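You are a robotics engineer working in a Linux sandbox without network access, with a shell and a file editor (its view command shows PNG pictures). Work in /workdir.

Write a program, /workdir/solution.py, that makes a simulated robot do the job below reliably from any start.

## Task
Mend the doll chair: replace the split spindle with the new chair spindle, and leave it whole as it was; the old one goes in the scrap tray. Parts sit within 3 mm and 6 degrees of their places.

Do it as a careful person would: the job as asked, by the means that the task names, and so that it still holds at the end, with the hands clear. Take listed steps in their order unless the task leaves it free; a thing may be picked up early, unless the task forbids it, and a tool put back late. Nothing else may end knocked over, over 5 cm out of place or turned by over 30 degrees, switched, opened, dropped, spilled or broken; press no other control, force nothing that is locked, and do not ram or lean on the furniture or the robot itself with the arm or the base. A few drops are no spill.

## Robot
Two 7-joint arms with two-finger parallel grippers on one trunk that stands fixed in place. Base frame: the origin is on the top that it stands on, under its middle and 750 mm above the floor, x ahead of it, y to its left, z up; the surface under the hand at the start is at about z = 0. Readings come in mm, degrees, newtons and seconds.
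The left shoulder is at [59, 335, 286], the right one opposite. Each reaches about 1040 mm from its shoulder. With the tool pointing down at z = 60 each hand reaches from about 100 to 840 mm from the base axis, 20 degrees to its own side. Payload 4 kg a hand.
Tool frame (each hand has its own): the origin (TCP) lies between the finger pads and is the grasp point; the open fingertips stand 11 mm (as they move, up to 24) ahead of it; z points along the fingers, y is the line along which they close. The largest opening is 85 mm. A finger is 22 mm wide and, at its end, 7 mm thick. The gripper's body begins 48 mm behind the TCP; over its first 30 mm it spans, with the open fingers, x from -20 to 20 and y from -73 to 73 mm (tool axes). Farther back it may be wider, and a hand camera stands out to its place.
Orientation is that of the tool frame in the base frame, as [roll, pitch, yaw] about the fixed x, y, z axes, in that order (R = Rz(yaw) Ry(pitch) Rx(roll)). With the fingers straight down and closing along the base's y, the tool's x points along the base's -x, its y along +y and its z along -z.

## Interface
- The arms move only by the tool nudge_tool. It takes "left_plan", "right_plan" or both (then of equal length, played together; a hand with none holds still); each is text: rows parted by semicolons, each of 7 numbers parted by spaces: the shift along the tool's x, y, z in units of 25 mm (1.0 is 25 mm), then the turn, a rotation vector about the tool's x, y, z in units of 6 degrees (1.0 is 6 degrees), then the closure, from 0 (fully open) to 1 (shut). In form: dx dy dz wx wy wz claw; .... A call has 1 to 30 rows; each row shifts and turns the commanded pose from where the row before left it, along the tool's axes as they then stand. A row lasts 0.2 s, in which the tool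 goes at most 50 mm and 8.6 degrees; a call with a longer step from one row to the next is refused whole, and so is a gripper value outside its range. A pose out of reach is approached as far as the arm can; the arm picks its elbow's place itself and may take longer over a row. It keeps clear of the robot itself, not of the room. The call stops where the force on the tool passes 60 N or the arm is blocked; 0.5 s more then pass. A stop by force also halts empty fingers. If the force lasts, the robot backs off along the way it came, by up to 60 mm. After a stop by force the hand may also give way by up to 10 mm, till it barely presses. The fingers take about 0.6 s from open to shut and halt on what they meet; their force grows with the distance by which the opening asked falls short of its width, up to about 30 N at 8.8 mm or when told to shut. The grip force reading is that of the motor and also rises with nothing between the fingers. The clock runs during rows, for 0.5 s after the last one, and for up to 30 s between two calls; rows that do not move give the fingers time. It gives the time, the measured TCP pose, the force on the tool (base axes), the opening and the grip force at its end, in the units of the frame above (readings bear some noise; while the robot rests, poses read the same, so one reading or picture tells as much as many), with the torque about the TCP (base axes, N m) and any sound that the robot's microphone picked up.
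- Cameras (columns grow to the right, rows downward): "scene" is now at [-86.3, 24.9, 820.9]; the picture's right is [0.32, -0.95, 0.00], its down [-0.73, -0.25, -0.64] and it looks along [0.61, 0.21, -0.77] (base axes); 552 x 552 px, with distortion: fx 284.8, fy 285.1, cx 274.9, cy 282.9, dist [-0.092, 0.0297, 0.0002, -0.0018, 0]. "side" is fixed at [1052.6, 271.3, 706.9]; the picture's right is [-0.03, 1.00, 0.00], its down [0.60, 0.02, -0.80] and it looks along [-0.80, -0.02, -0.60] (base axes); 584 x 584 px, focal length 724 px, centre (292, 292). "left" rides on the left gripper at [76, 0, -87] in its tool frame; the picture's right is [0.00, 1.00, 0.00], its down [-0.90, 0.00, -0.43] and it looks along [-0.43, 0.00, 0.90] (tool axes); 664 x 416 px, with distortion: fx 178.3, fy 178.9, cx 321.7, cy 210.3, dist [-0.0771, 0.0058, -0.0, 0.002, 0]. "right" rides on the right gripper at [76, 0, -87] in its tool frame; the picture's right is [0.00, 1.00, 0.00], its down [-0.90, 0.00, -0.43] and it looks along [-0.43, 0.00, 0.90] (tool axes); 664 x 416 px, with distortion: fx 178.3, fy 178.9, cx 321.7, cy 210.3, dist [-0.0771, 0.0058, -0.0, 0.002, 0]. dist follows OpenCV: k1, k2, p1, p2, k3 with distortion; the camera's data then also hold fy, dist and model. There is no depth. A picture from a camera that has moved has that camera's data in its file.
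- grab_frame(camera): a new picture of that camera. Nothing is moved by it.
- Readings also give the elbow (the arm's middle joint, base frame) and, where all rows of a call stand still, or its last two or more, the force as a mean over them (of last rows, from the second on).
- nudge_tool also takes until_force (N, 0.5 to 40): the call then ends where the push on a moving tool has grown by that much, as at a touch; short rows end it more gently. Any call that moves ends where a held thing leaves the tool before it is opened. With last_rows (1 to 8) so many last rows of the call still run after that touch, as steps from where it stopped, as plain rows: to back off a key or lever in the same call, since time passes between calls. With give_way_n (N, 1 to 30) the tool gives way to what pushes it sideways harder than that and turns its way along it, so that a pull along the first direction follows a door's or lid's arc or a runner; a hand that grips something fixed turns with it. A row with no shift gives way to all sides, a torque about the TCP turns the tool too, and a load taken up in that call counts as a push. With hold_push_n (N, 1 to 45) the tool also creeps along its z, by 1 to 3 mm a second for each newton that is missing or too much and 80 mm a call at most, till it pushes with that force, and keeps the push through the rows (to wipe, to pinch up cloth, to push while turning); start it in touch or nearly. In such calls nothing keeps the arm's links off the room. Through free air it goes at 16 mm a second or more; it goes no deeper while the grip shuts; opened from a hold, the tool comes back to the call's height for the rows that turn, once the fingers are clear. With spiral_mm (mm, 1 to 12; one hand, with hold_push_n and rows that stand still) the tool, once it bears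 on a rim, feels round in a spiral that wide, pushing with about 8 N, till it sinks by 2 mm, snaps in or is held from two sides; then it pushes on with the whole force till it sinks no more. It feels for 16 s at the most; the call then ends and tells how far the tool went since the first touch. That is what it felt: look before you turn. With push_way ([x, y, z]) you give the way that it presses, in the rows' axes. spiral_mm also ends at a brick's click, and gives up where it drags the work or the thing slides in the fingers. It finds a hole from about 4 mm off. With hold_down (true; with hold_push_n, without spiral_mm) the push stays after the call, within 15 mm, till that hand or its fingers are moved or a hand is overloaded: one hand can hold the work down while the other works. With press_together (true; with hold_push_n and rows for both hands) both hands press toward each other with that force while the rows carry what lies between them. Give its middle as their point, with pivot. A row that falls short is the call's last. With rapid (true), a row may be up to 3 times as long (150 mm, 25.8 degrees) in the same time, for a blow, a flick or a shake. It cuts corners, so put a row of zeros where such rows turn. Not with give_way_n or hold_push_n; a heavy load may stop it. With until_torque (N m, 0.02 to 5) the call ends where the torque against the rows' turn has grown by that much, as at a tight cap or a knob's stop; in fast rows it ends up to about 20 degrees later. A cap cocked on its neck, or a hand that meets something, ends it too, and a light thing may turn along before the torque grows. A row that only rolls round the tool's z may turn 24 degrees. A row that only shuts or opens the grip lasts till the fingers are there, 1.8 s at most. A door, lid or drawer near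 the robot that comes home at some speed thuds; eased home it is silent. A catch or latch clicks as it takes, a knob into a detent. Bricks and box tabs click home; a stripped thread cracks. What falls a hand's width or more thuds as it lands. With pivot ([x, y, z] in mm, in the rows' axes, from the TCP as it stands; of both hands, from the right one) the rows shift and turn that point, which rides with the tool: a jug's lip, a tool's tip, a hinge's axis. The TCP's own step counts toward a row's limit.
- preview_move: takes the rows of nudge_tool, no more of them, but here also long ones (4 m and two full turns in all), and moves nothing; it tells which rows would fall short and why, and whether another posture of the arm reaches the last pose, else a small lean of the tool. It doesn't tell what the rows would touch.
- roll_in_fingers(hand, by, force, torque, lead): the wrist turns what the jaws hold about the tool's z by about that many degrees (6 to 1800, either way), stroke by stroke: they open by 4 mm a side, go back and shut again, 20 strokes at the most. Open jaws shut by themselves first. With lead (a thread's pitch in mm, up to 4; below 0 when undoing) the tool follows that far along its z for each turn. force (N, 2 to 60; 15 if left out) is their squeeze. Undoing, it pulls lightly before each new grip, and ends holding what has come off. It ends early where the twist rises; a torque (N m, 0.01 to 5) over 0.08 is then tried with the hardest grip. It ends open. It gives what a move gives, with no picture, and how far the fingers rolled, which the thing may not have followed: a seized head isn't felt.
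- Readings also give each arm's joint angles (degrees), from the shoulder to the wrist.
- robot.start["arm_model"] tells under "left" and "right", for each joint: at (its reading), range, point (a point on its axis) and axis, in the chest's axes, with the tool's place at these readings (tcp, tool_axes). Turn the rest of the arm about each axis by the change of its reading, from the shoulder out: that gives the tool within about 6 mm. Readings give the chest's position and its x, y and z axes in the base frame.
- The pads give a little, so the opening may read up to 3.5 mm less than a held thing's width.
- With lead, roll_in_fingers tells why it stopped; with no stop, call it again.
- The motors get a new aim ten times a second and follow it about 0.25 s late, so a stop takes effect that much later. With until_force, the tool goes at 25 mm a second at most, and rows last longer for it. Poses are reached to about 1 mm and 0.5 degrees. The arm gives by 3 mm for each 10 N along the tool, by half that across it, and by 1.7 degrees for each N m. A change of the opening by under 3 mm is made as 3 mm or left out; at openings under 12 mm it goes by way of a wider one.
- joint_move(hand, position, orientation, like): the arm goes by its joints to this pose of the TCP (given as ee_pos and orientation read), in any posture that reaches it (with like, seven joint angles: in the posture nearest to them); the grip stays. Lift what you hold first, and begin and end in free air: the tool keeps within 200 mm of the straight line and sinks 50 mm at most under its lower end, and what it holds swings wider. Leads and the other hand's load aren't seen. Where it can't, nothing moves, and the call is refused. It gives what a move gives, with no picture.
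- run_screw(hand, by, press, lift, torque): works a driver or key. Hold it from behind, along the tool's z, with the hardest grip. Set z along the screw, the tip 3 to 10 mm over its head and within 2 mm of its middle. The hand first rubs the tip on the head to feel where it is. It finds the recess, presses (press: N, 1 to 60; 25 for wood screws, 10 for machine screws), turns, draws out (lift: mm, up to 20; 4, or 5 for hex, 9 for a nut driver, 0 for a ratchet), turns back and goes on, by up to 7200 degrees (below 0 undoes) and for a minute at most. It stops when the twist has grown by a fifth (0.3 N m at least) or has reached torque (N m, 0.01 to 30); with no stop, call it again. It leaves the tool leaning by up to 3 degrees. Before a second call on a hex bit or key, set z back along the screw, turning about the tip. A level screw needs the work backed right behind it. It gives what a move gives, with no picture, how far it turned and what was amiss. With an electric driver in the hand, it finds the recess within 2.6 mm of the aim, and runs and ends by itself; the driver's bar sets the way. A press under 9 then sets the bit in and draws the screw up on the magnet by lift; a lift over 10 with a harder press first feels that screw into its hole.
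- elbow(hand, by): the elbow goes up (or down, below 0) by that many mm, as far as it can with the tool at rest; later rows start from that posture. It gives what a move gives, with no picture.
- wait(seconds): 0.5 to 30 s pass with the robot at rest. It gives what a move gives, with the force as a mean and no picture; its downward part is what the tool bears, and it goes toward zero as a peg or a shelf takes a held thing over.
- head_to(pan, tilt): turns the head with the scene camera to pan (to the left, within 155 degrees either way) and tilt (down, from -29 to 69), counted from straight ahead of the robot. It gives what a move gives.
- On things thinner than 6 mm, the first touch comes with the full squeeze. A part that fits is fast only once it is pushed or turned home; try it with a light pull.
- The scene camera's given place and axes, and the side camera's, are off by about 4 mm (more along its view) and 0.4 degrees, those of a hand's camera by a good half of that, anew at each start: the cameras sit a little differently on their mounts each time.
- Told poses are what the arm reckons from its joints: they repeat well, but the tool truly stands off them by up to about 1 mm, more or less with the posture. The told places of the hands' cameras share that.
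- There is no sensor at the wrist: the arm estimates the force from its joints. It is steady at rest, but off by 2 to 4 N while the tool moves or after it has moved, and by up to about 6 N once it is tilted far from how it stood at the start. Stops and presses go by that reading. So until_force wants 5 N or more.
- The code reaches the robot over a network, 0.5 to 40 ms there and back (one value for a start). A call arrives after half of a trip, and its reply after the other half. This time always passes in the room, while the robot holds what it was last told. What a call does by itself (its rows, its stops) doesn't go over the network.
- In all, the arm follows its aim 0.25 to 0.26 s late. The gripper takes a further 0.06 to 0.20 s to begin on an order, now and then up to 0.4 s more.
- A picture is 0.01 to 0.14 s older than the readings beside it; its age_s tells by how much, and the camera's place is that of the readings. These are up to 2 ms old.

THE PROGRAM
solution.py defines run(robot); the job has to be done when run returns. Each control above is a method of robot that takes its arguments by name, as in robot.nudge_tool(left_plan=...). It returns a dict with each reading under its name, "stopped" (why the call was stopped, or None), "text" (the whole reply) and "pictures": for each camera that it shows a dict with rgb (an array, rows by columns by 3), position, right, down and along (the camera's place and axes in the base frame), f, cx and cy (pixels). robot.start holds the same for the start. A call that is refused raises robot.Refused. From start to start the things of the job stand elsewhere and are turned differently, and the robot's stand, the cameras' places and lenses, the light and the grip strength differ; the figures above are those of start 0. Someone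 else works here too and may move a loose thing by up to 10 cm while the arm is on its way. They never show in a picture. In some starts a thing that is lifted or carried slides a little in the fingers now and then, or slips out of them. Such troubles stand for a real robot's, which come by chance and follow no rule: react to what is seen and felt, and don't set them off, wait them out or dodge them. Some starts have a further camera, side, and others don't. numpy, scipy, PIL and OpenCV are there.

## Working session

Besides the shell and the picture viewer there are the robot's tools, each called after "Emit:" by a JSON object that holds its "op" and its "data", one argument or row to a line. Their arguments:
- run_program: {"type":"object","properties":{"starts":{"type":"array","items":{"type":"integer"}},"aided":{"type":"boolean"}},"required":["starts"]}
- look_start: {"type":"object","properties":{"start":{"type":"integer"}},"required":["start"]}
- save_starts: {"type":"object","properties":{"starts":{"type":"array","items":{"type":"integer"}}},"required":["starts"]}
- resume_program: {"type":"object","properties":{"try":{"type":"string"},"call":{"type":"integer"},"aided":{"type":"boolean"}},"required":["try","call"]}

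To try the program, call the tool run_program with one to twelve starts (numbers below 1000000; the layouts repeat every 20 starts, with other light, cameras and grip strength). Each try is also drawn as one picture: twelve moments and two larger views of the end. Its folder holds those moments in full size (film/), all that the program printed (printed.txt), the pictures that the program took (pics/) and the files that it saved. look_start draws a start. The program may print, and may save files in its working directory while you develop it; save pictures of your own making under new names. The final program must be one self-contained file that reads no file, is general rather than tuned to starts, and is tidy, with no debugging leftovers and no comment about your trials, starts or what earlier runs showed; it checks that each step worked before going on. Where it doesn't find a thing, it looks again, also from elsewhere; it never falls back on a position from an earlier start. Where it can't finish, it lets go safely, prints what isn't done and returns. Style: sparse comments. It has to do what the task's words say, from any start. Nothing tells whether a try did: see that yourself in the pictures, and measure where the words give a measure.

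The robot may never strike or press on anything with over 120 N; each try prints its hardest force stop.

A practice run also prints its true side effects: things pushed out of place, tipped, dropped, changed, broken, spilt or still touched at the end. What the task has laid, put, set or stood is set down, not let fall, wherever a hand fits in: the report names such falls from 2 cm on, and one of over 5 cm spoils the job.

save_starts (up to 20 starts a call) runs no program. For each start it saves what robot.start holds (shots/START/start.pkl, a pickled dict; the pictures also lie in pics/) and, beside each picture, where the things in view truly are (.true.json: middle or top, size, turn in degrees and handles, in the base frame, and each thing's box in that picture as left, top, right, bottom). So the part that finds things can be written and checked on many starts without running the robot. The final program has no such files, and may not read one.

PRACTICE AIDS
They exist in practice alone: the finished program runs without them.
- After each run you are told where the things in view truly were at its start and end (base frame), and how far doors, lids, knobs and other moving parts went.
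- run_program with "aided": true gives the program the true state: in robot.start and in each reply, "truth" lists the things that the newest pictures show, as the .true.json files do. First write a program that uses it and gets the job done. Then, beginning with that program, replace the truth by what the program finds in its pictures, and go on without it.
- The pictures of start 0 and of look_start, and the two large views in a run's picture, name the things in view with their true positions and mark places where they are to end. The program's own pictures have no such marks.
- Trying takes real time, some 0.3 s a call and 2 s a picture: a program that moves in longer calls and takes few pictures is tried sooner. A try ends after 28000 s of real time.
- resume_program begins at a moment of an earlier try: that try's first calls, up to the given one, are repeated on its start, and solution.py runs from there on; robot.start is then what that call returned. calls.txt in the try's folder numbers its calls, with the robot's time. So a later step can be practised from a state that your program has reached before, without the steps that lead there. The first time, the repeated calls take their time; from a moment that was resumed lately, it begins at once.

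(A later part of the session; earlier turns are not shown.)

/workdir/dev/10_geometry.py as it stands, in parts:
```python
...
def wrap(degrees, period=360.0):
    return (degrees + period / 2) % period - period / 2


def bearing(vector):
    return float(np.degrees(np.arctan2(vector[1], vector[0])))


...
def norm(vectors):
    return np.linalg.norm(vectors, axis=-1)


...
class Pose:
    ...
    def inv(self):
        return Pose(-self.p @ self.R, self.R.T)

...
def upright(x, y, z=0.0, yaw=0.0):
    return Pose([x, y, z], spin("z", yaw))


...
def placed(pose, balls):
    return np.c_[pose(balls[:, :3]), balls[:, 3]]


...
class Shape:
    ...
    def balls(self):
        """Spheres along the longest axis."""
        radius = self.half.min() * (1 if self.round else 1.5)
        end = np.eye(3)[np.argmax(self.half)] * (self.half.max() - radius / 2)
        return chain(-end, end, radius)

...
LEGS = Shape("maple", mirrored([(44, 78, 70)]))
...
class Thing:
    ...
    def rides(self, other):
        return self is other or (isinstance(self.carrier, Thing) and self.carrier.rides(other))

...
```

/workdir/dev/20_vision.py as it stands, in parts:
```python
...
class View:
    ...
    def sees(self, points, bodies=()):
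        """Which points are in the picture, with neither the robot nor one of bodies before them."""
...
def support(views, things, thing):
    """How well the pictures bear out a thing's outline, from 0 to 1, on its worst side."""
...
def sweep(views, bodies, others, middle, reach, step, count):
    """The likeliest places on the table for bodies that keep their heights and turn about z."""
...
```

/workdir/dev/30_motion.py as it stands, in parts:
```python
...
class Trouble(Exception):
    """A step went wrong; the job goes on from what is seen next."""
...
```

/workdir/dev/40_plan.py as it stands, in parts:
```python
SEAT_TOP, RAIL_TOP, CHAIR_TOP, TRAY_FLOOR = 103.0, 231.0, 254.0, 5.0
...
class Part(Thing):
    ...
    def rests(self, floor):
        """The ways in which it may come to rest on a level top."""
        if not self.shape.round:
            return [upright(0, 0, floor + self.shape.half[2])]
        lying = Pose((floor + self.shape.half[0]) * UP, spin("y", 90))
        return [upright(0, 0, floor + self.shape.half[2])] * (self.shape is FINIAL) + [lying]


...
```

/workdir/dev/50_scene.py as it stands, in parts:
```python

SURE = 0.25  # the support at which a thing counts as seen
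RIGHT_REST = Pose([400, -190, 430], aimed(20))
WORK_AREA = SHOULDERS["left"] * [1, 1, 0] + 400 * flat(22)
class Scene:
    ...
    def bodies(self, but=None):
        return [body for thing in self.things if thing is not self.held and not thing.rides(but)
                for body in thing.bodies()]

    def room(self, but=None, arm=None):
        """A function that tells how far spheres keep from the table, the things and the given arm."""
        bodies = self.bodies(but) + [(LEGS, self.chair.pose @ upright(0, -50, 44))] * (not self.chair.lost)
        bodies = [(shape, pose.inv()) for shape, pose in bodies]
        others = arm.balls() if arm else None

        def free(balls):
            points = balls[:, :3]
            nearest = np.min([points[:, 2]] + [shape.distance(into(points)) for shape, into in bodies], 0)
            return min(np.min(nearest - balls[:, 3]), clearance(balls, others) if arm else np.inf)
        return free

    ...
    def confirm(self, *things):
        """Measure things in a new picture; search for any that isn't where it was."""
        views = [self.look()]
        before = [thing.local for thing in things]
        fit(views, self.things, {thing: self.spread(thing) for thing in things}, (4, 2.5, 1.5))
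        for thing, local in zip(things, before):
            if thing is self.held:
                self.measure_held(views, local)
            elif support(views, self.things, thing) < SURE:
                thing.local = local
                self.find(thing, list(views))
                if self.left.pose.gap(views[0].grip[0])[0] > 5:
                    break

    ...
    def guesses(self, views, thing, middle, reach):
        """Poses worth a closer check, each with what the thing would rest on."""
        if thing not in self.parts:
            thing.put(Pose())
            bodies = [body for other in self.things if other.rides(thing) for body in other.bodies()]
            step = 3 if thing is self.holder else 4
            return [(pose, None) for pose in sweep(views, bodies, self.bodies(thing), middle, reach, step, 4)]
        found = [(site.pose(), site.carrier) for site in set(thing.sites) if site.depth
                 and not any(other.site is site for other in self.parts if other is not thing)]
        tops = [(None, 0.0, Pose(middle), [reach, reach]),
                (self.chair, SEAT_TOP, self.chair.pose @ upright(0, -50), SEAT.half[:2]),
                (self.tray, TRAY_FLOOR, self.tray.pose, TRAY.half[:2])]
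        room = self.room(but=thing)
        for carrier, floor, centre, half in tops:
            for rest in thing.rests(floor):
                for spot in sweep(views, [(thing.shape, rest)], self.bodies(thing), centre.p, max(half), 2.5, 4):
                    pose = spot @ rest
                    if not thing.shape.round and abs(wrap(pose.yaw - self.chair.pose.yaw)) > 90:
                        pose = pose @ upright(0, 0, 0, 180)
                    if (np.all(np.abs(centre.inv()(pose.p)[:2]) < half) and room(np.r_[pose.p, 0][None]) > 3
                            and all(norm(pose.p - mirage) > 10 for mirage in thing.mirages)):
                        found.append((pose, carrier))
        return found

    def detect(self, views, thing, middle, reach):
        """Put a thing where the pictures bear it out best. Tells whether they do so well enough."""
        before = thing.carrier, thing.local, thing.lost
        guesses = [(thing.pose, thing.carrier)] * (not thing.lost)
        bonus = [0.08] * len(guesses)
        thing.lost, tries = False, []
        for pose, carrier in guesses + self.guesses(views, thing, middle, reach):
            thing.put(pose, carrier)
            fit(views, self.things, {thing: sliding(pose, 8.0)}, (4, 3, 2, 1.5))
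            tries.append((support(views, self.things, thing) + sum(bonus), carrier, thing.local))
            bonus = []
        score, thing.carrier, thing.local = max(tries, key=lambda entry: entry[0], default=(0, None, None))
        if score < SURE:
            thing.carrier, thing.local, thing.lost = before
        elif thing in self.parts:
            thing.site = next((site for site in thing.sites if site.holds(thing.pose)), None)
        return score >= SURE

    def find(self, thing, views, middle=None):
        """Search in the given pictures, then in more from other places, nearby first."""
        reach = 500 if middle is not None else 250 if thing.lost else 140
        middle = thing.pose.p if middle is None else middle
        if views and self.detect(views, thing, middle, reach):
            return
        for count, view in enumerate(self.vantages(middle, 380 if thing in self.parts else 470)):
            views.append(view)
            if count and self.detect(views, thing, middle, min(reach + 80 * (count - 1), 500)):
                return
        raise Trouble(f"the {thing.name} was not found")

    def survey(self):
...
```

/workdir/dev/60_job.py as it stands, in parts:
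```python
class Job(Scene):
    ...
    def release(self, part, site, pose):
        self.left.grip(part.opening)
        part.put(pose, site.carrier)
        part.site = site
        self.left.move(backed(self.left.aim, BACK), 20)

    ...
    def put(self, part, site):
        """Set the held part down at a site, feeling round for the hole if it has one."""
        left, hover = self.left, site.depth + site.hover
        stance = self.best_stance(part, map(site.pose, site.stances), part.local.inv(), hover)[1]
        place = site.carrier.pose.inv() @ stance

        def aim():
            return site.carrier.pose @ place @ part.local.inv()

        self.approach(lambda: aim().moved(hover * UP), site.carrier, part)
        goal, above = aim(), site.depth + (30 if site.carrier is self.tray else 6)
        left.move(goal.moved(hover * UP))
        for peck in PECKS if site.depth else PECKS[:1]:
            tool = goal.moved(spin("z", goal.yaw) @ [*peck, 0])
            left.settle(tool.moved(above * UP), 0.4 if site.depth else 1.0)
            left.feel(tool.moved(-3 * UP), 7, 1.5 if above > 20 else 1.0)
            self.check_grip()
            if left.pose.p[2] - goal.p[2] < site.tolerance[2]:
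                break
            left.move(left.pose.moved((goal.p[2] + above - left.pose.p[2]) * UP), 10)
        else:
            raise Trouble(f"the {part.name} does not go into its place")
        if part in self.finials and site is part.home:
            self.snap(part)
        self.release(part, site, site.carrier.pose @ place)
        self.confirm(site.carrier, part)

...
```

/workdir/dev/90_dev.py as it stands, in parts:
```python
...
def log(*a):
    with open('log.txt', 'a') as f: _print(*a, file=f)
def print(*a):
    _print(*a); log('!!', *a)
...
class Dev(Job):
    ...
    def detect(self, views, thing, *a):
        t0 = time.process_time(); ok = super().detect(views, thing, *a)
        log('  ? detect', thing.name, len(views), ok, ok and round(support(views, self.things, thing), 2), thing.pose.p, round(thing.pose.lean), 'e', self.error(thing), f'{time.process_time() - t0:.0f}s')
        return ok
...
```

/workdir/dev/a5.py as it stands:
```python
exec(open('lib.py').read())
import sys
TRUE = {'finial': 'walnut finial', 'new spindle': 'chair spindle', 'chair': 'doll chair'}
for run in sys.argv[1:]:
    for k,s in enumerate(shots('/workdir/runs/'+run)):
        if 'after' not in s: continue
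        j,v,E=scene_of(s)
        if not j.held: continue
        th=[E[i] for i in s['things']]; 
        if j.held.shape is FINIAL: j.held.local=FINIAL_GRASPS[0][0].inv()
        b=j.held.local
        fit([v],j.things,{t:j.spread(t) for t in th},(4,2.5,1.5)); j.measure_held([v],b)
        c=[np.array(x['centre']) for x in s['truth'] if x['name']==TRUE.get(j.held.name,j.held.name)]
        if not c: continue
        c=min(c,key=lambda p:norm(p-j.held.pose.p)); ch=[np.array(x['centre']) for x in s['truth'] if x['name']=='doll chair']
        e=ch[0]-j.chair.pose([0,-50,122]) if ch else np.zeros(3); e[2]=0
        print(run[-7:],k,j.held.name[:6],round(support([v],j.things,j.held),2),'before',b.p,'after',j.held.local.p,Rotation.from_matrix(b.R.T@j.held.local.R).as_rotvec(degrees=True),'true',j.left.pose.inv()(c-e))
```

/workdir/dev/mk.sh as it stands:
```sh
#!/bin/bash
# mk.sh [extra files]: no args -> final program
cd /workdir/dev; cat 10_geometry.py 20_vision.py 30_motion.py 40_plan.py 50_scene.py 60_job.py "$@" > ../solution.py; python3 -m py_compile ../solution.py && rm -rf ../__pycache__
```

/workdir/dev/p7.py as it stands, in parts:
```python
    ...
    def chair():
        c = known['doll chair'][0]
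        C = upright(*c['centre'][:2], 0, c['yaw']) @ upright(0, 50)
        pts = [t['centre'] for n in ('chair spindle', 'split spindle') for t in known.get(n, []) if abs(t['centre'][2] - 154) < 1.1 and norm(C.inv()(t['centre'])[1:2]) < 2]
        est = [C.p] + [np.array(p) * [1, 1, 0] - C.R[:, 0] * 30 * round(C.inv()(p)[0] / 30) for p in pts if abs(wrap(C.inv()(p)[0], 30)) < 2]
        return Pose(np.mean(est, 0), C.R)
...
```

```bash
cd /workdir/dev; sed -i 's/FINIAL = Shape("walnut", .*/FINIAL = Shape("walnut", [(-11.5, 10.2), (3.6, 10.5), (11.5, 4.8)])/' 10_geometry.py; export OMP_NUM_THREADS=1; python3 a5.py 021_start22 021_start28 | grep finial
python3 - <<'EOF'
def sub(f,a,b):
    s=open(f).read(); assert s.count(a)==1,(f,a,s.count(a)); open(f,'w').write(s.replace(a,b))
f='50_scene.py'
sub(f,'''SURE = 0.25  # the support at which a thing counts as seen
''','''SURE, LIKELY = 0.28, 0.15  # the support that shows a thing at a new place, and where it is expected
''')
sub(f,'''        return [body for thing in self.things if thing is not self.held and not thing.rides(but)
                for body in thing.bodies()]
''','''        things = [thing for thing in self.things if thing is not self.held and not thing.rides(but)]
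        legs = [(LEGS, self.chair.pose @ upright(0, -50, 44))] * (self.chair in things)
        return [body for thing in things for body in thing.bodies()] + legs
''')
sub(f,'''        bodies = self.bodies(but) + [(LEGS, self.chair.pose @ upright(0, -50, 44))] * (not self.chair.lost)
        bodies = [(shape, pose.inv()) for shape, pose in bodies]
''','''        bodies = [(shape, pose.inv()) for shape, pose in self.bodies(but)]
''')
sub(f,'''            elif support(views, self.things, thing) < SURE:
''','''            elif support(views, self.things, thing) < (LIKELY if thing in self.parts else SURE):
''')
sub(f,'''        room = self.room(but=thing)
        for carrier, floor, centre, half in tops:
            for rest in thing.rests(floor):
                for spot in sweep(views, [(thing.shape, rest)], self.bodies(thing), centre.p, max(half), 2.5, 4):
                    pose = spot @ rest
                    if not thing.shape.round and abs(wrap(pose.yaw - self.chair.pose.yaw)) > 90:
                        pose = pose @ upright(0, 0, 0, 180)
                    if (np.all(np.abs(centre.inv()(pose.p)[:2]) < half) and room(np.r_[pose.p, 0][None]) > 3
                            and all(norm(pose.p - mirage) > 10 for mirage in thing.mirages)):
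                        found.append((pose, carrier))
        return found
''','''        room, others = self.room(but=thing), self.bodies(thing)
        for carrier, floor, centre, half in tops:
            for rest in thing.rests(floor):
                for spot in sweep(views, [(thing.shape, rest)], others, centre.p, max(half), 2.5, 4):
                    pose = spot @ rest
                    if not thing.shape.round and abs(wrap(pose.yaw - self.chair.pose.yaw)) > 90:
                        pose = pose @ upright(0, 0, 0, 180)
                    core = placed(pose, thing.shape.balls()) * [1, 1, 1, 0]
                    if (np.all(np.abs(centre.inv()(pose.p)[:2]) < half) and room(core) > 2
                            and any(view.sees(core[:, :3], others).mean() > 0.6 for view in views)
                            and all(norm(pose.p - mirage) > 10 for mirage in thing.mirages)):
                        found.append((pose, carrier))
        return found
''')
sub(f,'''        bonus = [0.08] * len(guesses)''','''        bonus = [SURE - LIKELY if thing in self.parts else 0] * len(guesses)''')
sub(f,'''        raise Trouble(f"the {thing.name} was not found")
''','''        if thing.lost or thing not in self.parts:
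            raise Trouble(f"the {thing.name} was not found")
''')
sub(f,'''        """Search in the given pictures, then in more from other places, nearby first."""
''','''        """Search in the given pictures, then in more from other places, nearby first.

        A part that shows nowhere else is taken to be where it was last felt.
        """
''')
sub('60_job.py','''        self.release(part, site, site.carrier.pose @ place)
''','''        pose = site.carrier.pose @ place
        if site.carrier is self.tray:
            pose = upright(*pose.p[:2], 0, bearing(pose.R[:, 2])) @ part.rests(TRAY_FLOOR)[-1]
        self.release(part, site, pose)
''')
EOF
./mk.sh 90_dev.py
cat > sm.py <<'EOF'
"""summary of dev logs: sm.py 022"""
import sys,glob,re,numpy as np
for d in sorted(glob.glob(f'/workdir/runs/{sys.argv[1]}_*'),key=lambda d:int(d.split('start')[1])):
    try: L=open(d+'/log.txt').read().split('\n')
    except Exception as e: print(d,e); continue
    low={}; out=[]; touches=0; step=''
    for l in L+['step']:
        if l.startswith('step'):
            if touches>2: out.append(f'   {touches} touches in {step}')
            touches=0; step=l[:60]
        if '#' in l and 'touch' in l and 'snap' not in l: touches+=1
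        elif l.startswith('!!') or 'Traceback' in l or 'Error' in l or ('? detect' in l and step) or ('#' in l and not re.search('pop|snap|touch',l)): out.append(l[:170])
        for n,h,s,dd,da in re.findall(r'(\w[\w ]{3}\w)(\*?) s([\d.]+) d([\d.]+)/([\d.]+)',l):
            low[n+h]=min(low.get(n+h,9),float(s))
            if float(dd)>3 or float(da)>2.5: out.append(l[:170])
    print(d[-12:].split('_')[1],[l for l in L if l.startswith('end')][-1:],' '.join(f'{k[:3]}{"*"*(k[-1]=="*")}{v:.2f}'.replace('0.','.') for k,v in low.items()))
    prev=None
    for o in out[:int(sys.argv[2]) if len(sys.argv)>2 else 12]:
        if o!=prev: print('   ',o)
        prev=o
EOF
python3 sm.py 021 4
```

```text
start22 8 finial 0.41 before [ 0.   0.  15.5] after [-0.84 -0.29 15.44] [0.02 0.03 0.  ] true [-0.56 -0.   15.5 ]
start22 11 finial 0.38 before [ 0.   0.  15.5] after [-0.55 -0.12 15.62] [0.01 0.03 0.  ] true [-0.26  0.44 15.4 ]
start22 12 finial 0.4 before [ 0.   0.  15.5] after [-0.46 -0.19 15.47] [0.01 0.03 0.  ] true [ 0.83  0.12 15.23]
start22 32 finial 0.21 before [ 0.   0.  15.5] after [-1.41  0.13 14.94] [-0.01  0.01 -0.  ] true [-0.65  0.36 14.2 ]
start22 33 finial 0.34 before [ 0.   0.  15.5] after [-1.27 -0.11 14.69] [ 0.01  0.   -0.  ] true [ 0.14  0.48 14.9 ]
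start22 36 finial 0.29 before [ 0.   0.  15.5] after [-0.62  0.09 15.37] [-0.01  0.02  0.  ] true [-0.22 -0.28 16.1 ]
start22 37 finial 0.36 before [ 0.   0.  15.5] after [-0.67  0.07 15.32] [-0.01  0.01 -0.  ] true [-0.36 -0.01 16.1 ]
start28 8 finial 0.17 before [ 0.   0.  15.5] after [-0.58  0.3  15.76] [-0.    0.02 -0.  ] true [-0.45 -0.2  15.6 ]
start28 11 finial 0.27 before [ 0.   0.  15.5] after [-1.14  0.11 15.46] [-0.    0.02  0.  ] true [-0.58 -0.52 15.8 ]
start28 12 finial 0.21 before [ 0.   0.  15.5] after [-1.    0.13 15.7 ] [-0.    0.02  0.  ] true [-0.68 -0.13 15.8 ]
start22 ['end 337 447.1 cpu 37 mount [0.6 0.1 1. ]'] cha.35 fin.26 fin*.18 cre.67 cre*.65 spl.22 spl*.26 scr.56 spi.48 new.24 new*.18
      ? detect split spindle 1 True 0.22 [598.3 247.7  20.1] 84 e [ 1.7 -1.7 -8.1] 1s
          # 163 239.5 nudge left hand out of reach, approached as far as the arm can: row 3 (row 3: joint 6 at its end (1 is at the shoulder); short by 14.0 mm and 0.0 degree
    !! Trouble: the left arm stopped: a pose was out of reach
          # 164 240.4 nudge left hand out of reach, approached as far as the arm can: row 1 (row 1: joint 6 at its end (1 is at the shoulder); short by 12.0 mm and 0.0 degree
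start24 ['end 119 244.2 cpu 73 mount [0. 0. 0.]'] 
          # 10 25.8 nudge left hand out of reach, approached as far as the arm can: row 12 (row 12: joint 6 at its end (1 is at the shoulder); short by 41.0 mm and 3.0 degree
    !! Trouble: the left arm stopped: a pose was out of reach
          # 19 44.6 nudge left hand out of reach, approached as far as the arm can: row 12 (row 12: joint 6 at its end (1 is at the shoulder); short by 41.0 mm and 3.0 degree
    !! Trouble: the left arm stopped: a pose was out of reach
start28 ['end 204 318.9 cpu 45 mount [ 0.6 -4.4 -1.7]'] cha.30 fin.33 fin*.13 cre.67 cre*.59 spl.01 spl*.10 scr.39 spi.42 new.33 new*.15
      ? detect split spindle 1 False False [570.  127.6  20. ] 84 e [-0.   2.4 -8. ] 1s
      ? detect split spindle 3 False False [570.  127.6  20. ] 84 e [-0.   2.4 -8. ] 1s
      ? detect split spindle 4 False False [570.  127.6  20. ] 84 e [-0.   2.4 -8. ] 1s
      ? detect split spindle 5 False False [570.  127.6  20. ] 84 e [-0.   2.4 -8. ] 2s
```

Emit:
{"op": "run_program", "data": {
  "starts": [24,28,35,36,37,38],
  "aided": true
}}

```text
start 24: the program ran to its end; ended at 748 s after 349 calls; force stops 1, the hardest at 80 N; side effects: chair seat on the floor; chair spindle0 on the floor; chair spindle2 on the floor; chair finial0 on the floor; chair finial1 on the floor; picture: runs/022_start24/film.png
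truly, at the start (base frame, mm): doll chair middle [675.0, 288.0, 122.0], turned 117.0 degrees; chair spindle middle [644.0, 239.0, 154.0], turned 117.0 degrees; chair spindle middle [561.0, 438.0, 71.0], turned 6.0 degrees; chair spindle middle [617.0, 293.0, 154.0], turned 117.0 degrees; crest rail middle [630.0, 266.0, 218.0], turned 117.0 degrees; walnut finial middle [657.0, 212.0, 243.0], turned 117.0 degrees; walnut finial middle [604.0, 319.0, 243.0], turned 117.0 degrees; split spindle middle [630.0, 266.0, 154.0], turned 117.0 degrees; chair scrap top [457.0, 380.0, 5.0], turned 52.0 degrees; scrap tray middle [457.0, 380.0, 15.0], turned 52.0 degrees; oil bottle middle [513.0, 10.0, 45.0], turned 45.0 degrees; spindle holder middle [561.0, 438.0, 10.0], turned 6.0 degrees; oak gift tray middle [319.0, 88.0, 15.0], turned 45.0 degrees
truly, at the end (base frame, mm): doll chair middle [261.0, 978.0, -680.0], turned 93.0 degrees; chair spindle middle [1100.0, 492.0, -743.0], turned -59.0 degrees; chair spindle middle [561.0, 438.0, 71.0], turned 6.0 degrees; chair spindle middle [1013.0, 1068.0, -743.0], turned 23.0 degrees; crest rail middle [401.0, 719.0, 13.0], turned 51.0 degrees; walnut finial middle [208.0, 517.0, -740.0], turned 122.0 degrees; walnut finial middle [846.0, 837.0, -739.0], turned 47.0 degrees; split spindle middle [696.0, 254.0, 7.0], turned 154.0 degrees; chair scrap top [456.0, 381.0, 5.0], turned 52.0 degrees; beeswax tin middle [399.0, -105.0, 15.0], turned 45.0 degrees; wax brush middle [459.0, -45.0, 20.0], turned 45.0 degrees
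Trouble: the left arm stopped: stopped in row 6 (left hand): the force on the tool passed its limit at 80 N (the readings are from after the stop); the commanded pose is now the measured one
Trouble: the chair was not found
Trouble: the left arm stopped: a pose was out of reach
Trouble: the chair was not found
Trouble: the left arm stopped: a pose was out of reach
Trouble: the chair was not found
Trouble: the left arm stopped: a pose was out of reach
Trouble: the chair was not found
Trouble: the left arm stopped: a pose was out of reach
Trouble: the chair was not found
Trouble: the left arm stopped: a pose was out of reach
Trouble: the chair was not found
Trouble: the left arm stopped: a pose was out of reach
Not done: the finial is not in its place.
Not done: the finial is not in its place.
Not done: the crest rail is not in its place.
Not done: the split spindle is not in its place.
Not done: the new spindle is not in its place.

start 28: the program ran to its end; ended at 592 s after 462 calls; force stops 0; side effects: none; picture: runs/022_start28/film.png
truly, at the start (base frame, mm): doll chair middle [501.0, 381.0, 122.0], turned 58.0 degrees; chair spindle middle [443.0, 382.0, 154.0], turned 58.0 degrees; chair spindle middle [623.0, 484.0, 71.0], turned 18.0 degrees; chair spindle middle [474.0, 433.0, 154.0], turned 58.0 degrees; crest rail middle [459.0, 408.0, 218.0], turned 58.0 degrees; walnut finial middle [427.0, 357.0, 243.0], turned 58.0 degrees; walnut finial middle [490.0, 459.0, 243.0], turned 58.0 degrees; split spindle middle [459.0, 408.0, 154.0], turned 58.0 degrees; chair scrap top [572.0, 130.0, 5.0], turned 89.0 degrees; oil bottle middle [478.0, -25.0, 45.0], turned 45.0 degrees; scrap tray middle [572.0, 130.0, 15.0], turned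 89.0 degrees; wax brush middle [424.0, -80.0, 20.0], turned 45.0 degrees; oak gift tray middle [284.0, 53.0, 15.0], turned 45.0 degrees; beeswax tin middle [363.0, -140.0, 15.0], turned 45.0 degrees
truly, at the end (base frame, mm): doll chair middle [501.0, 382.0, 122.0], turned 58.0 degrees; chair spindle middle [443.0, 382.0, 154.0], turned 58.0 degrees; chair spindle middle [398.0, 433.0, 7.0], turned -34.0 degrees; chair spindle middle [474.0, 433.0, 154.0], turned 58.0 degrees; crest rail middle [546.0, 354.0, 116.0], turned 59.0 degrees; walnut finial middle [496.0, 332.0, 115.0], turned 58.0 degrees; walnut finial middle [543.0, 409.0, 115.0], turned -32.0 degrees; split spindle middle [571.0, 129.0, 12.0], turned -92.0 degrees; chair scrap top [572.0, 130.0, 5.0], turned 89.0 degrees; beeswax tin middle [363.0, -140.0, 15.0], turned 45.0 degrees; wax brush middle [424.0, -80.0, 20.0], turned 45.0 degrees; oil bottle middle [478.0, -25.0, 45.0], turned 45.0 degrees; spindle holder middle [623.0, 483.0, 10.0], turned 18.0 degrees
Trouble: the new spindle does not go into its place
Trouble: the new spindle does not go into its place
Trouble: the new spindle lies where it can't be taken
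Trouble: the new spindle lies where it can't be taken
Trouble: the new spindle lies where it can't be taken
Trouble: the new spindle lies where it can't be taken
Trouble: the new spindle lies where it can't be taken
Trouble: the new spindle lies where it can't be taken
Trouble: the new spindle lies where it can't be taken
Trouble: the new spindle lies where it can't be taken
Trouble: the new spindle lies where it can't be taken
Trouble: the new spindle lies where it can't be taken
Trouble: the new spindle lies where it can't be taken
Not done: the finial is not in its place.
Not done: the finial is not in its place.
Not done: the crest rail is not in its place.
Not done: the new spindle is not in its place.

start 35: the program ran to its end; ended at 413 s after 311 calls; force stops 0; side effects: none; picture: runs/022_start35/film.png
truly, at the start (base frame, mm): doll chair middle [559.0, 286.0, 122.0], turned 6.0 degrees; chair spindle middle [524.0, 332.0, 154.0], turned 6.0 degrees; chair spindle middle [554.0, 505.0, 71.0], turned 44.0 degrees; chair spindle middle [584.0, 339.0, 154.0], turned 6.0 degrees; crest rail middle [554.0, 335.0, 218.0], turned 6.0 degrees; walnut finial middle [494.0, 329.0, 243.0], turned 6.0 degrees; walnut finial middle [614.0, 342.0, 243.0], turned 6.0 degrees; split spindle middle [554.0, 335.0, 154.0], turned 6.0 degrees; chair scrap top [349.0, 425.0, 5.0], turned 20.0 degrees; oil bottle middle [478.0, -25.0, 45.0], turned 45.0 degrees; oak gift tray middle [284.0, 53.0, 15.0], turned 45.0 degrees; scrap tray middle [349.0, 425.0, 15.0], turned 20.0 degrees; wax brush middle [424.0, -80.0, 20.0], turned 45.0 degrees; beeswax tin middle [363.0, -140.0, 15.0], turned 45.0 degrees
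truly, at the end (base frame, mm): doll chair middle [559.0, 287.0, 122.0], turned 6.0 degrees; chair spindle middle [525.0, 334.0, 154.0], turned 5.0 degrees; chair spindle middle [554.0, 336.0, 154.0], turned 36.0 degrees; chair spindle middle [584.0, 339.0, 154.0], turned 6.0 degrees; crest rail middle [554.0, 336.0, 218.0], turned 6.0 degrees; walnut finial middle [495.0, 331.0, 243.0], turned 6.0 degrees; walnut finial middle [614.0, 342.0, 243.0], turned -84.0 degrees; split spindle middle [350.0, 424.0, 12.0], turned 20.0 degrees; chair scrap top [349.0, 425.0, 5.0], turned 20.0 degrees; scrap tray middle [349.0, 425.0, 15.0], turned 20.0 degrees; spindle holder middle [553.0, 505.0, 10.0], turned 44.0 degrees; beeswax tin middle [363.0, -140.0, 15.0], turned 45.0 degrees; wax brush middle [424.0, -80.0, 20.0], turned 45.0 degrees; oil bottle middle [478.0, -25.0, 45.0], turned 45.0 degrees

start 36: the program ran to its end; ended at 433 s after 307 calls; force stops 0; side effects: none; picture: runs/022_start36/film.png
truly, at the start (base frame, mm): doll chair middle [599.0, 307.0, 122.0], turned 1.0 degrees; chair spindle middle [568.0, 356.0, 154.0], turned 1.0 degrees; chair spindle middle [391.0, 439.0, 71.0], turned 40.0 degrees; chair spindle middle [628.0, 357.0, 154.0], turned 1.0 degrees; crest rail middle [598.0, 357.0, 218.0], turned 1.0 degrees; walnut finial middle [538.0, 355.0, 243.0], turned 1.0 degrees; walnut finial middle [658.0, 358.0, 243.0], turned 1.0 degrees; split spindle middle [598.0, 357.0, 154.0], turned 1.0 degrees; chair scrap top [471.0, 127.0, 5.0], turned -146.0 degrees; oil bottle middle [407.0, -25.0, 45.0], turned 45.0 degrees; wax brush middle [353.0, -80.0, 20.0], turned 45.0 degrees; scrap tray middle [471.0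, 127.0, 15.0], turned -146.0 degrees; oak gift tray middle [213.0, 53.0, 15.0], turned 45.0 degrees; spindle holder middle [391.0, 439.0, 10.0], turned 40.0 degrees; beeswax tin middle [293.0, -140.0, 15.0], turned 45.0 degrees
truly, at the end (base frame, mm): doll chair middle [600.0, 307.0, 122.0], turned 1.0 degrees; chair spindle middle [569.0, 356.0, 154.0], turned 2.0 degrees; chair spindle middle [599.0, 357.0, 154.0], turned 62.0 degrees; chair spindle middle [629.0, 358.0, 154.0], turned 1.0 degrees; crest rail middle [599.0, 357.0, 218.0], turned 1.0 degrees; walnut finial middle [539.0, 356.0, 243.0], turned 1.0 degrees; walnut finial middle [659.0, 358.0, 243.0], turned -88.0 degrees; split spindle middle [470.0, 128.0, 12.0], turned 33.0 degrees; chair scrap top [471.0, 127.0, 5.0], turned -146.0 degrees; spindle holder middle [390.0, 439.0, 10.0], turned 40.0 degrees; oil bottle middle [407.0, -25.0, 45.0], turned 45.0 degrees; wax brush middle [353.0, -80.0, 20.0], turned 45.0 degrees; beeswax tin middle [293.0, -140.0, 15.0], turned 45.0 degrees

start 37: the program ran to its end; ended at 563 s after 434 calls; force stops 11, the hardest at 89 N; side effects: none; picture: runs/022_start37/film.png
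truly, at the start (base frame, mm): doll chair middle [544.0, 318.0, 122.0], turned 54.0 degrees; chair spindle middle [485.0, 322.0, 154.0], turned 54.0 degrees; chair spindle middle [517.0, 492.0, 71.0], turned 69.0 degrees; chair spindle middle [520.0, 371.0, 154.0], turned 54.0 degrees; crest rail middle [503.0, 347.0, 218.0], turned 54.0 degrees; walnut finial middle [468.0, 298.0, 243.0], turned 54.0 degrees; walnut finial middle [538.0, 395.0, 243.0], turned 54.0 degrees; split spindle middle [503.0, 347.0, 154.0], turned 54.0 degrees; chair scrap top [355.0, 406.0, 5.0], turned 23.0 degrees; oil bottle middle [478.0, -25.0, 45.0], turned 45.0 degrees; scrap tray middle [355.0, 406.0, 15.0], turned 23.0 degrees; wax brush middle [424.0, -80.0, 20.0], turned 45.0 degrees; oak gift tray middle [284.0, 53.0, 15.0], turned 45.0 degrees; beeswax tin middle [363.0, -140.0, 15.0], turned 45.0 degrees; spindle holder middle [517.0, 492.0, 10.0], turned 69.0 degrees
truly, at the end (base frame, mm): doll chair middle [492.0, 269.0, 122.0], turned 71.0 degrees; chair spindle middle [435.0, 257.0, 154.0], turned 79.0 degrees; chair spindle middle [445.0, 285.0, 154.0], turned 60.0 degrees; chair spindle middle [454.0, 314.0, 154.0], turned 73.0 degrees; crest rail middle [445.0, 285.0, 218.0], turned 71.0 degrees; walnut finial middle [425.0, 228.0, 243.0], turned 79.0 degrees; walnut finial middle [701.0, 275.0, 10.0], turned -8.0 degrees; split spindle middle [357.0, 406.0, 12.0], turned -156.0 degrees; chair scrap top [355.0, 406.0, 5.0], turned 23.0 degrees; beeswax tin middle [363.0, -140.0, 15.0], turned 45.0 degrees; wax brush middle [424.0, -80.0, 20.0], turned 45.0 degrees; oil bottle middle [478.0, -25.0, 45.0], turned 45.0 degrees
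Trouble: the finial does not go into its place
Trouble: the finial does not go into its place
Trouble: the finial does not go into its place
Trouble: the left arm stopped: stopped in row 4 (left hand): the force on the tool passed its limit at 79 N (the readings are from after the stop); the commanded pose is now the measured one
Trouble: the left arm stopped: stopped in row 4 (left hand): the force on the tool passed its limit at 87 N (the readings are from after the stop); the commanded pose is now the measured one
Trouble: the left arm stopped: stopped in row 4 (left hand): the force on the tool passed its limit at 80 N (the readings are from after the stop); the commanded pose is now the measured one
Trouble: the left arm stopped: stopped in row 4 (left hand): the force on the tool passed its limit at 87 N (the readings are from after the stop); the commanded pose is now the measured one
Trouble: the left arm stopped: stopped in row 4 (left hand): the force on the tool passed its limit at 80 N (the readings are from after the stop); the commanded pose is now the measured one
Trouble: the left arm stopped: stopped in row 4 (left hand): the force on the tool passed its limit at 88 N (the readings are from after the stop); the commanded pose is now the measured one
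Trouble: the left arm stopped: stopped in row 4 (left hand): the force on the tool passed its limit at 89 N (the readings are from after the stop); the commanded pose is now the measured one
Trouble: the left arm stopped: stopped in row 4 (left hand): the force on the tool passed its limit at 74 N (the readings are from after the stop); the commanded pose is now the measured one
Trouble: the left arm stopped: stopped in row 4 (left hand): the force on the tool passed its limit at 82 N (the readings are from after the stop); the commanded pose is now the measured one
Trouble: the left arm stopped: stopped in row 4 (left hand): the force on the tool passed its limit at 81 N (the readings are from after the stop); the commanded pose is now the measured one
Not done: the finial is not in its place.
Not done: the finial is not in its place.
Not done: the new spindle is not in its place.

start 38: the program ran to its end; ended at 430 s after 320 calls; force stops 0; side effects: care oil tipped; care oil was pushed out of place; picture: runs/022_start38/film.png
truly, at the start (base frame, mm): doll chair middle [615.0, 299.0, 122.0], turned 30.0 degrees; chair spindle middle [564.0, 327.0, 154.0], turned 30.0 degrees; chair spindle middle [374.0, 510.0, 71.0], turned 48.0 degrees; chair spindle middle [616.0, 357.0, 154.0], turned 30.0 degrees; crest rail middle [590.0, 342.0, 218.0], turned 30.0 degrees; walnut finial middle [538.0, 312.0, 243.0], turned 30.0 degrees; walnut finial middle [642.0, 372.0, 243.0], turned 30.0 degrees; split spindle middle [590.0, 342.0, 154.0], turned 30.0 degrees; chair scrap top [471.0, 111.0, 5.0], turned 156.0 degrees; oil bottle middle [407.0, -25.0, 45.0], turned 45.0 degrees; scrap tray middle [471.0, 111.0, 15.0], turned 156.0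 degrees; wax brush middle [353.0, -80.0, 20.0], turned 45.0 degrees; oak gift tray middle [213.0, 53.0, 15.0], turned 45.0 degrees; beeswax tin middle [293.0, -140.0, 15.0], turned 45.0 degrees
truly, at the end (base frame, mm): doll chair middle [615.0, 299.0, 122.0], turned 30.0 degrees; chair spindle middle [564.0, 328.0, 154.0], turned 30.0 degrees; chair spindle middle [590.0, 343.0, 154.0], turned 60.0 degrees; chair spindle middle [616.0, 358.0, 154.0], turned 30.0 degrees; crest rail middle [590.0, 343.0, 218.0], turned 30.0 degrees; walnut finial middle [538.0, 313.0, 243.0], turned 30.0 degrees; walnut finial middle [642.0, 373.0, 243.0], turned -59.0 degrees; split spindle middle [472.0, 112.0, 12.0], turned -24.0 degrees; chair scrap top [471.0, 111.0, 5.0], turned 156.0 degrees; spindle holder middle [375.0, 510.0, 10.0], turned 48.0 degrees; wax brush middle [353.0, -80.0, 20.0], turned 45.0 degrees; beeswax tin middle [293.0, -140.0, 15.0], turned 45.0 degrees; oil bottle middle [428.0, -8.0, 28.0], turned 97.0 degrees
```

```bash
cd /workdir/dev; python3 sm.py 022 7 | cut -c1-200; head -60 ../runs/022_start24/log.txt | cut -c1-200 | grep -n -B8 -A3 "limit"
```

```text
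start24 ['end 349 747.7 cpu 265 mount [ 3.3 -2.4  3.8]'] cha.02 fin.59 fin*.35 cre.68 cre*.01
          # 130 181.0 nudge stopped in row 6 (left hand): the force on the tool passed its limit at 80 N (the readings are from after the stop)
    !! Trouble: the left arm stopped: stopped in row 6 (left hand): the force on the tool passed its limit at 80 N (the readings are from after the stop); the commanded pose 
      ? detect chair 1 False False [630.9 265.    0. ] 0 e [92.4 46.7  0. ] 2s
      ? detect chair 3 False False [630.9 265.    0. ] 0 e [-100.6  138.7  269. ] 4s
      ? detect chair 4 False False [630.9 265.    0. ] 0 e [-54.6 -68.3 268. ] 5s
          # 146 212.1 nudge heard: thud, thud, thud, thud
          # 147 213.2 wait heard: thud, thud, thud, thud
start28 ['end 462 591.9 cpu 31 mount [ 0.6 -4.4 -1.7]'] cha.32 fin.37 fin*.20 cre.63 cre*.66 spl.22 spl*.13 scr.61 spi.49 new.35 new*.12
    !! Trouble: the new spindle does not go into its place
       15 touches in step 181 257.9 new spindle held -> (0, 0, 154) w 12.0 [-14  
    !! Trouble: the new spindle does not go into its place
       15 touches in step 272 363.6 new spindle held -> (0, 0, 154) w 12.0 [ -7  
      ? detect new spindle 1 True 0.46 [393.6 427.5   7. ] 90 e [4.4 5.5 0. ] 1s
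        28 chair s0.44 d0.6/0.0 e[-0.3  1.7  0. ] new s s0.46 d162.2/160.5 e[4.4 5.5 0. ]
       13 touches in step 368 473.2 new spindle held -> (0, 0, 154) w 12.0 [ -7  
start35 ['end 311 413.5 cpu 39 mount [-0.5 -0.7 -0.6]'] cha.30 fin.37 fin*.24 cre.61 cre*.78 spl.16 spl*.17 scr.41 spi.62 new.24 new*.13
      ? detect scrap tray 1 False False [347.5 425.2   0. ] 0 e [ 1.5 -0.2  0. ] 0s
      ? detect scrap tray 3 True 0.47 [347.6 424.7   0. ] 0 e  1s
        26 chair s0.54 d3.1/0.2 e[ 1.7 -0.4  0. ] new s* s0.22 d0.4/0.4 e[ 1.5 -0.2 -0. ]
      ? detect finial 1 False False [492.6 330.3 242.5] 0 e [2.4 0.7 0.5] 1s
      ? detect finial 3 True 0.52 [493.3 331.3 242.5] 0 e [ 1.7 -0.3  0.5] 2s
start36 ['end 307 433.5 cpu 45 mount [ 0.3 -0.7  0.4]'] cha.29 fin.37 fin*.22 cre.63 cre*.70 spl.26 spl*.22 scr.60 spi.43 new.24 new*.19
      ? detect chair 1 False False [597.2 356.2   0. ] 0 e [0.4 0.8 0. ] 3s
      ? detect chair 3 True 0.38 [597.  356.9   0. ] 0 e [0.6 0.1 0. ] 5s
      ? detect finial 1 False False [538.2 355.6 242.5] 0 e [0.8 0.4 0.5] 1s
      ? detect finial 3 True 0.38 [538.8 355.3 242.5] 0 e [0.2 0.7 0.5] 2s
start37 ['end 434 562.5 cpu 39 mount [-1.   2.7 -0.2]'] cha.29 fin.33 fin*.17 cre.65 cre*.70 spl.24 spl*.21 scr.40 spi.55 new.28 new*.22
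      ? detect new spindle 1 True 0.39 [504.  377.9 110. ] 90 e [17.  -7.9 44. ] 1s
        39 chair s0.45 d0.9/0.1 e[-0.6  0.3  0. ] crest s0.69 d0.2/0.0 e[-0.5  0.2  0.1] finia s0.33 d1.1/0.1 e[-0.5  0.2  0.4] finia s0.49 d1.3/0.1 e[-1.4  0.8  0.4] new s s
        43 chair s0.68 d1.3/0.2 e[-0.  -0.3  0. ] finia* s0.23 d3.3/0.0 e[-2.3 -0.8 -5.8]
    !! Trouble: the finial does not go into its place
          # 410 538.4 nudge stopped in row 4 (left hand): the force on the tool passed its limit at 79 N (the readings are from after the stop)
start38 ['end 320 429.9 cpu 38 mount [ 0.5 -0.5  3.7]'] cha.29 fin.25 fin*.16 cre.57 cre*.76 spl.13 spl*.16 scr.48 spi.33 new.21 new*.12
          # refused joint_move it found no way there; nothing moved
      ? detect scrap tray 1 False False [470.2 113.8   0. ] 0 e [ 0.8 -2.8  0. ] 0s
      ? detect scrap tray 3 True 0.42 [469.8 113.2   0. ] 0 e  1s
      ? detect finial 1 False False [536.2 312.9 242.6] 0 e [1.8 0.1 0.4] 1s
      ? detect finial 3 True 0.34 [536.4 314.1 242.6] 0 e [ 1.6 -1.1  0.4] 2s
18-step 97 143.3 finial held -> (-45, -71, 114.5) w 20.9 [ 18  45  21  44 -15  93 -75]
19-    13 chair s0.48 d0.1/0.1 e[-1.3  0.6  0. ] finia* s0.35 d0.3/0.0 e[-0.6  1.4  0.5]
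20-      # 106 154.2 nudge stopped in row 10 (left hand): touch
21-    14 chair s0.46 d0.5/0.0 e[-0.8  0.5  0. ] finia s0.64 d0.5/0.0 e[-0.6  1.3  0.5]
22-step 110 157.3 crest rail  -> (0, -102, 116.0) w 38.1 [ 12  56  19  42 -16  84 -71]
23-    15 chair s0.76 d0.4/0.1 e[-0.6  0.7  0. ] crest s0.68 d0.2/0.2 e[-0.1  0.5  0. ]
24-    16 crest* s0.79 d0.5/0.4 e[-0.7  0.6  0.9]
25-step 127 176.6 crest rail held -> (0, -102, 116.0) w 20.0 [  19   39   28   56  -18   88 -112]
26:      # 130 181.0 nudge stopped in row 6 (left hand): the force on the tool passed its limit at 80 N (the readings are from after the stop)
27:!! Trouble: the left arm stopped: stopped in row 6 (left hand): the force on the tool passed its limit at 80 N (the readings are from after the stop); the commanded pose is now the measured one
28-step 130 181.0 crest rail held -> (0, -102, 116.0) w 20.0 [   9   53   26   36  -21   90 -110]
29-  ? detect chair 1 False False [630.9 265.    0. ] 0 e [92.4 46.7  0. ] 2s
30-  ? detect chair 3 False False [630.9 265.    0. ] 0 e [-100.6  138.7  269. ] 4s
```

```bash
cd /workdir/runs; grep -A22 "new spindle  ->" 022_start28/log.txt | head -50 | cut -c1-150; echo; sed -n '/^    38 chair/,$p' 022_start37/log.txt | cut -c1-220 | grep -v "touch" | head -30; echo; grep -B8 -A12 refused 022_start38/log.txt | cut -c1-150
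```

```text
step 165 236.2 new spindle  -> (0, 0, 154) w 20.4 [ 53  34  26 125  35   0 -68]
    22 spind s0.49 d1.0/0.3 e[-1.1  2.1  0. ] new s s0.35 d0.9/0.3 e[-1.   2.1 -0. ]
    23 new s* s0.20 d0.1/0.2 e[-0.9  1.7 -0.2]
step 181 257.9 new spindle held -> (0, 0, 154) w 12.0 [-14  44   1  69  -1  66  12]
    24 chair s0.39 d0.8/0.1 e[-0.4  1.8  0. ] new s* s0.14 d0.3/0.5 e[-0.4  0.7 -0.3]
    25 chair s0.42 d0.1/0.1 e[-0.3  1.8  0. ] new s* s0.12 d1.5/1.8 e[-1.4  0.1  0.3]
      # 194 275.0 nudge stopped in row 12 (left hand): touch
      # 200 281.5 nudge stopped in row 11 (left hand): touch
      # 206 288.9 nudge stopped in row 12 (left hand): touch
      # 212 295.6 nudge stopped in row 12 (left hand): touch
      # 218 302.1 nudge stopped in row 11 (left hand): touch
      # 224 308.6 nudge stopped in row 11 (left hand): touch
      # 230 315.1 nudge stopped in row 11 (left hand): touch
      # 236 321.8 nudge stopped in row 12 (left hand): touch
      # 242 328.3 nudge stopped in row 11 (left hand): touch
      # 245 332.7 nudge stopped in row 12 (left hand): touch
      # 249 337.6 nudge stopped in row 11 (left hand): touch
      # 255 344.3 nudge stopped in row 11 (left hand): touch
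      # 261 350.9 nudge stopped in row 11 (left hand): touch
      # 267 357.6 nudge stopped in row 11 (left hand): touch
      # 271 362.9 nudge stopped in row 12 (left hand): touch
!! Trouble: the new spindle does not go into its place
step 272 363.6 new spindle held -> (0, 0, 154) w 12.0 [ -7  18   5 100  -2  63 -15]
--
step 461 589.1 new spindle  -> (0, 0, 154) w 21.6 [ -7  18   6  96  -3  70 -14]
!! Trouble: the new spindle lies where it can't be taken
step 461 589.1 new spindle  -> (0, 0, 154) w 21.6 [ -7  18   6  96  -3  70 -14]
!! Trouble: the new spindle lies where it can't be taken
step 461 589.1 new spindle  -> (0, 0, 154) w 21.6 [ -7  18   6  96  -3  70 -14]
!! Trouble: the new spindle lies where it can't be taken
step 461 589.1 new spindle  -> (0, 0, 154) w 21.6 [ -7  18   6  96  -3  70 -14]
!! Trouble: the new spindle lies where it can't be taken
step 461 589.1 new spindle  -> (0, 0, 154) w 21.6 [ -7  18   6  96  -3  70 -14]
!! Trouble: the new spindle lies where it can't be taken
step 461 589.1 new spindle  -> (0, 0, 154) w 21.6 [ -7  18   6  96  -3  70 -14]
!! Trouble: the new spindle lies where it can't be taken
step 461 589.1 new spindle  -> (0, 0, 154) w 21.6 [ -7  18   6  96  -3  70 -14]
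!! Trouble: the new spindle lies where it can't be taken
step 461 589.1 new spindle  -> (0, 0, 154) w 21.6 [ -7  18   6  96  -3  70 -14]
!! Trouble: the new spindle lies where it can't be taken
step 461 589.1 new spindle  -> (0, 0, 154) w 21.6 [ -7  18   6  96  -3  70 -14]
!! Trouble: the new spindle lies where it can't be taken
step 461 589.1 new spindle  -> (0, 0, 154) w 21.6 [ -7  18   6  96  -3  70 -14]
!! Trouble: the new spindle lies where it can't be taken
step 461 589.1 new spindle  -> (0, 0, 154) w 21.6 [ -7  18   6  96  -3  70 -14]
!! Trouble: the new spindle lies where it can't be taken
!! Not done: the finial is not in its place.
!! Not done: the finial is not in its place.
!! Not done: the crest rail is not in its place.
!! Not done: the new spindle is not in its place.

    38 chair s0.43 d0.4/0.0 e[ 0.1 -0.2  0. ] finia s0.43 d0.3/0.0 e[-0.2  0.3  0.5]
  ? detect new spindle 1 True 0.39 [504.  377.9 110. ] 90 e [17.  -7.9 44. ] 1s
    39 chair s0.45 d0.9/0.1 e[-0.6  0.3  0. ] crest s0.69 d0.2/0.0 e[-0.5  0.2  0.1] finia s0.33 d1.1/0.1 e[-0.5  0.2  0.4] finia s0.49 d1.3/0.1 e[-1.4  0.8  0.4] new s s0.39 d54.1/94.1 e[17.  -7.9 44. ]
step 300 412.6 finial  -> (-45, -71, 114.5) w 38.0 [ -8  15  -2  91   0  75 -94]
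    40 chair s0.51 d0.5/0.0 e[-0.1  0.1  0. ]
  press [-1.1 -2.2 18.2] [534.7 308.9 126.1]
    41 chair s0.35 d0.4/0.2 e[-0.5  0.3 -1. ] finia s0.46 d0.3/0.2 e[-0.2 -0.1  0.4]
  press [-1.5 -3.5 30.9] [534.4 308.3 125.7]
      # 334 455.0 nudge heard: pop
      # 335 456.7 nudge heard: snap
    42 chair s0.46 d0.2/0.2 e[-0.3  0.2 -1. ] finia s0.46 d0.2/0.2 e[-0.8 -0.2  0.4]
  press [-1.3 -3.6 31. ] [534.4 308.4 125.7]
      # 352 477.3 nudge heard: pop
step 357 485.7 finial held -> (45, -71, 114.5) w 20.8 [ -5  25   5  77  -2  79 -89]
    43 chair s0.68 d1.3/0.2 e[-0.  -0.3  0. ] finia* s0.23 d3.3/0.0 e[-2.3 -0.8 -5.8]
!! Trouble: the finial does not go into its place
step 367 497.2 finial held -> (45, -71, 114.5) w 20.8 [ -9  39 -14  85  10  57 -16]
    44 chair s0.71 d0.4/0.1 e[-0.1 -0.   0. ] finia* s0.20 d0.1/0.0 e[-2.4 -0.1 -6.3]
!! Trouble: the finial does not go into its place
step 376 505.2 finial held -> (45, -71, 114.5) w 20.8 [ -9  39 -13  84   9  58 -15]
    45 chair s0.70 d0.1/0.0 e[-0.1  0.1  0. ] finia* s0.20 d0.1/0.0 e[-2.9 -0.1 -6.3]
!! Trouble: the finial does not go into its place
step 384 512.6 finial held -> (45, -71, 114.5) w 20.8 [ -8  39 -12  84   9  58 -15]
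    46 chair s0.69 d0.2/0.0 e[-0.  -0.1  0. ] finia* s0.18 d0.2/0.0 e[-2.4 -0.8 -6.2]
    47 chair s0.46 d0.4/0.0 e[-0.4 -0.   0. ] finia s0.63 d2.2/0.1 e[-0.2 -0.3  0.5]
step 396 523.0 finial  -> (-45, -71, 114.5) w 38.0 [ -8  36 -12  81   8  64 -14]
    48 chair s0.53 d0.8/0.1 e[-1.1  0.4  0. ] finia s0.42 d0.6/0.1 e[ 0.1 -0.3 -1.1]
    49 finia* s0.17 d1.2/0.0 e[ 0.4 -0.6 -0.3]
step 407 535.3 finial held -> (-45, -71, 114.5) w 20.8 [ -6  16 -13  92   4  72 -17]
      # 410 538.4 nudge stopped in row 4 (left hand): the force on the tool passed its limit at 79 N (the readings are from after the stop)

    15 crest* s0.81 d0.3/0.3 e[ 1.5 -0.6  0.4]
step 131 178.7 crest rail held -> (0, -102, 116.0) w 20.0 [-16  34 -28  67  15  83 -39]
    16 chair s0.33 d0.1/0.3 e[ 1.8 -0.4  0. ] crest* s0.76 d0.2/0.6 e[ 1.5 -0.6 -0. ]
    17 chair s0.36 d0.2/0.0 e[ 1.8 -0.5  0. ] crest s0.80 d0.4/0.2 e[ 1.2 -0.4  0. ]
step 143 192.2 split spindle  -> (0, 0, 20) w 36.3 [ -5  47 -26  65  19  73 -49]
    18 chair s0.49 d1.0/0.1 e[ 0.8 -0.1  0. ] split s0.72 d1.0/0.2 e[ 1.  -0.5  0. ]
    19 split* s0.40 d1.1/0.2 e[ 0.7 -0.7 -0.5]
step 164 221.6 split spindle held -> (0, 0, 20) w 11.8 [-34  35  -4 100 -62  66 129]
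      # refused joint_move it found no way there; nothing moved
    20 scrap s0.67 d2.8/0.1 e[ 0.8 -2.8  0. ] split* s0.16 d0.7/0.5 e[ 0.4 -1.7 -1.2]
  ? detect scrap tray 1 False False [470.2 113.8   0. ] 0 e [ 0.8 -2.8  0. ] 0s
  ? detect scrap tray 3 True 0.42 [469.8 113.2   0. ] 0 e  1s
    21 scrap s0.48 d0.7/0.1 e split s0.13 d2.1/0.1 e[2.4 0.2 0. ]
step 190 259.6 new spindle  -> (0, 0, 154) w 20.4 [16  4 12 73 -2 93  2]
    24 spind s0.33 d0.8/0.0 e[0.7 0.4 0. ] new s s0.35 d0.8/0.1 e[ 0.8  0.6 -0. ]
    25 new s* s0.27 d0.3/0.4 e[1.2 0.4 0.2]
step 202 277.9 new spindle held -> (0, 0, 154) w 11.8 [ -8  20  29 117 -13  46  56]
    26 chair s0.42 d0.5/0.1 e[ 1.3 -0.1  0. ] new s* s0.24 d0.2/0.2 e[ 1.5  0.4 -0. ]
    27 chair s0.47 d0.4/0.0 e[ 1.7 -0.1  0. ] new s* s0.12 d0.2/0.2 e[1.5 0.2 0.1]
      # 215 298.0 nudge stopped in row 22 (left hand): touch
    28 chair s0.42 d0.3/0.0 e[ 1.8 -0.4  0. ] new s s0.21 d0.6/0.2 e[1.8 0.  0. ]
```

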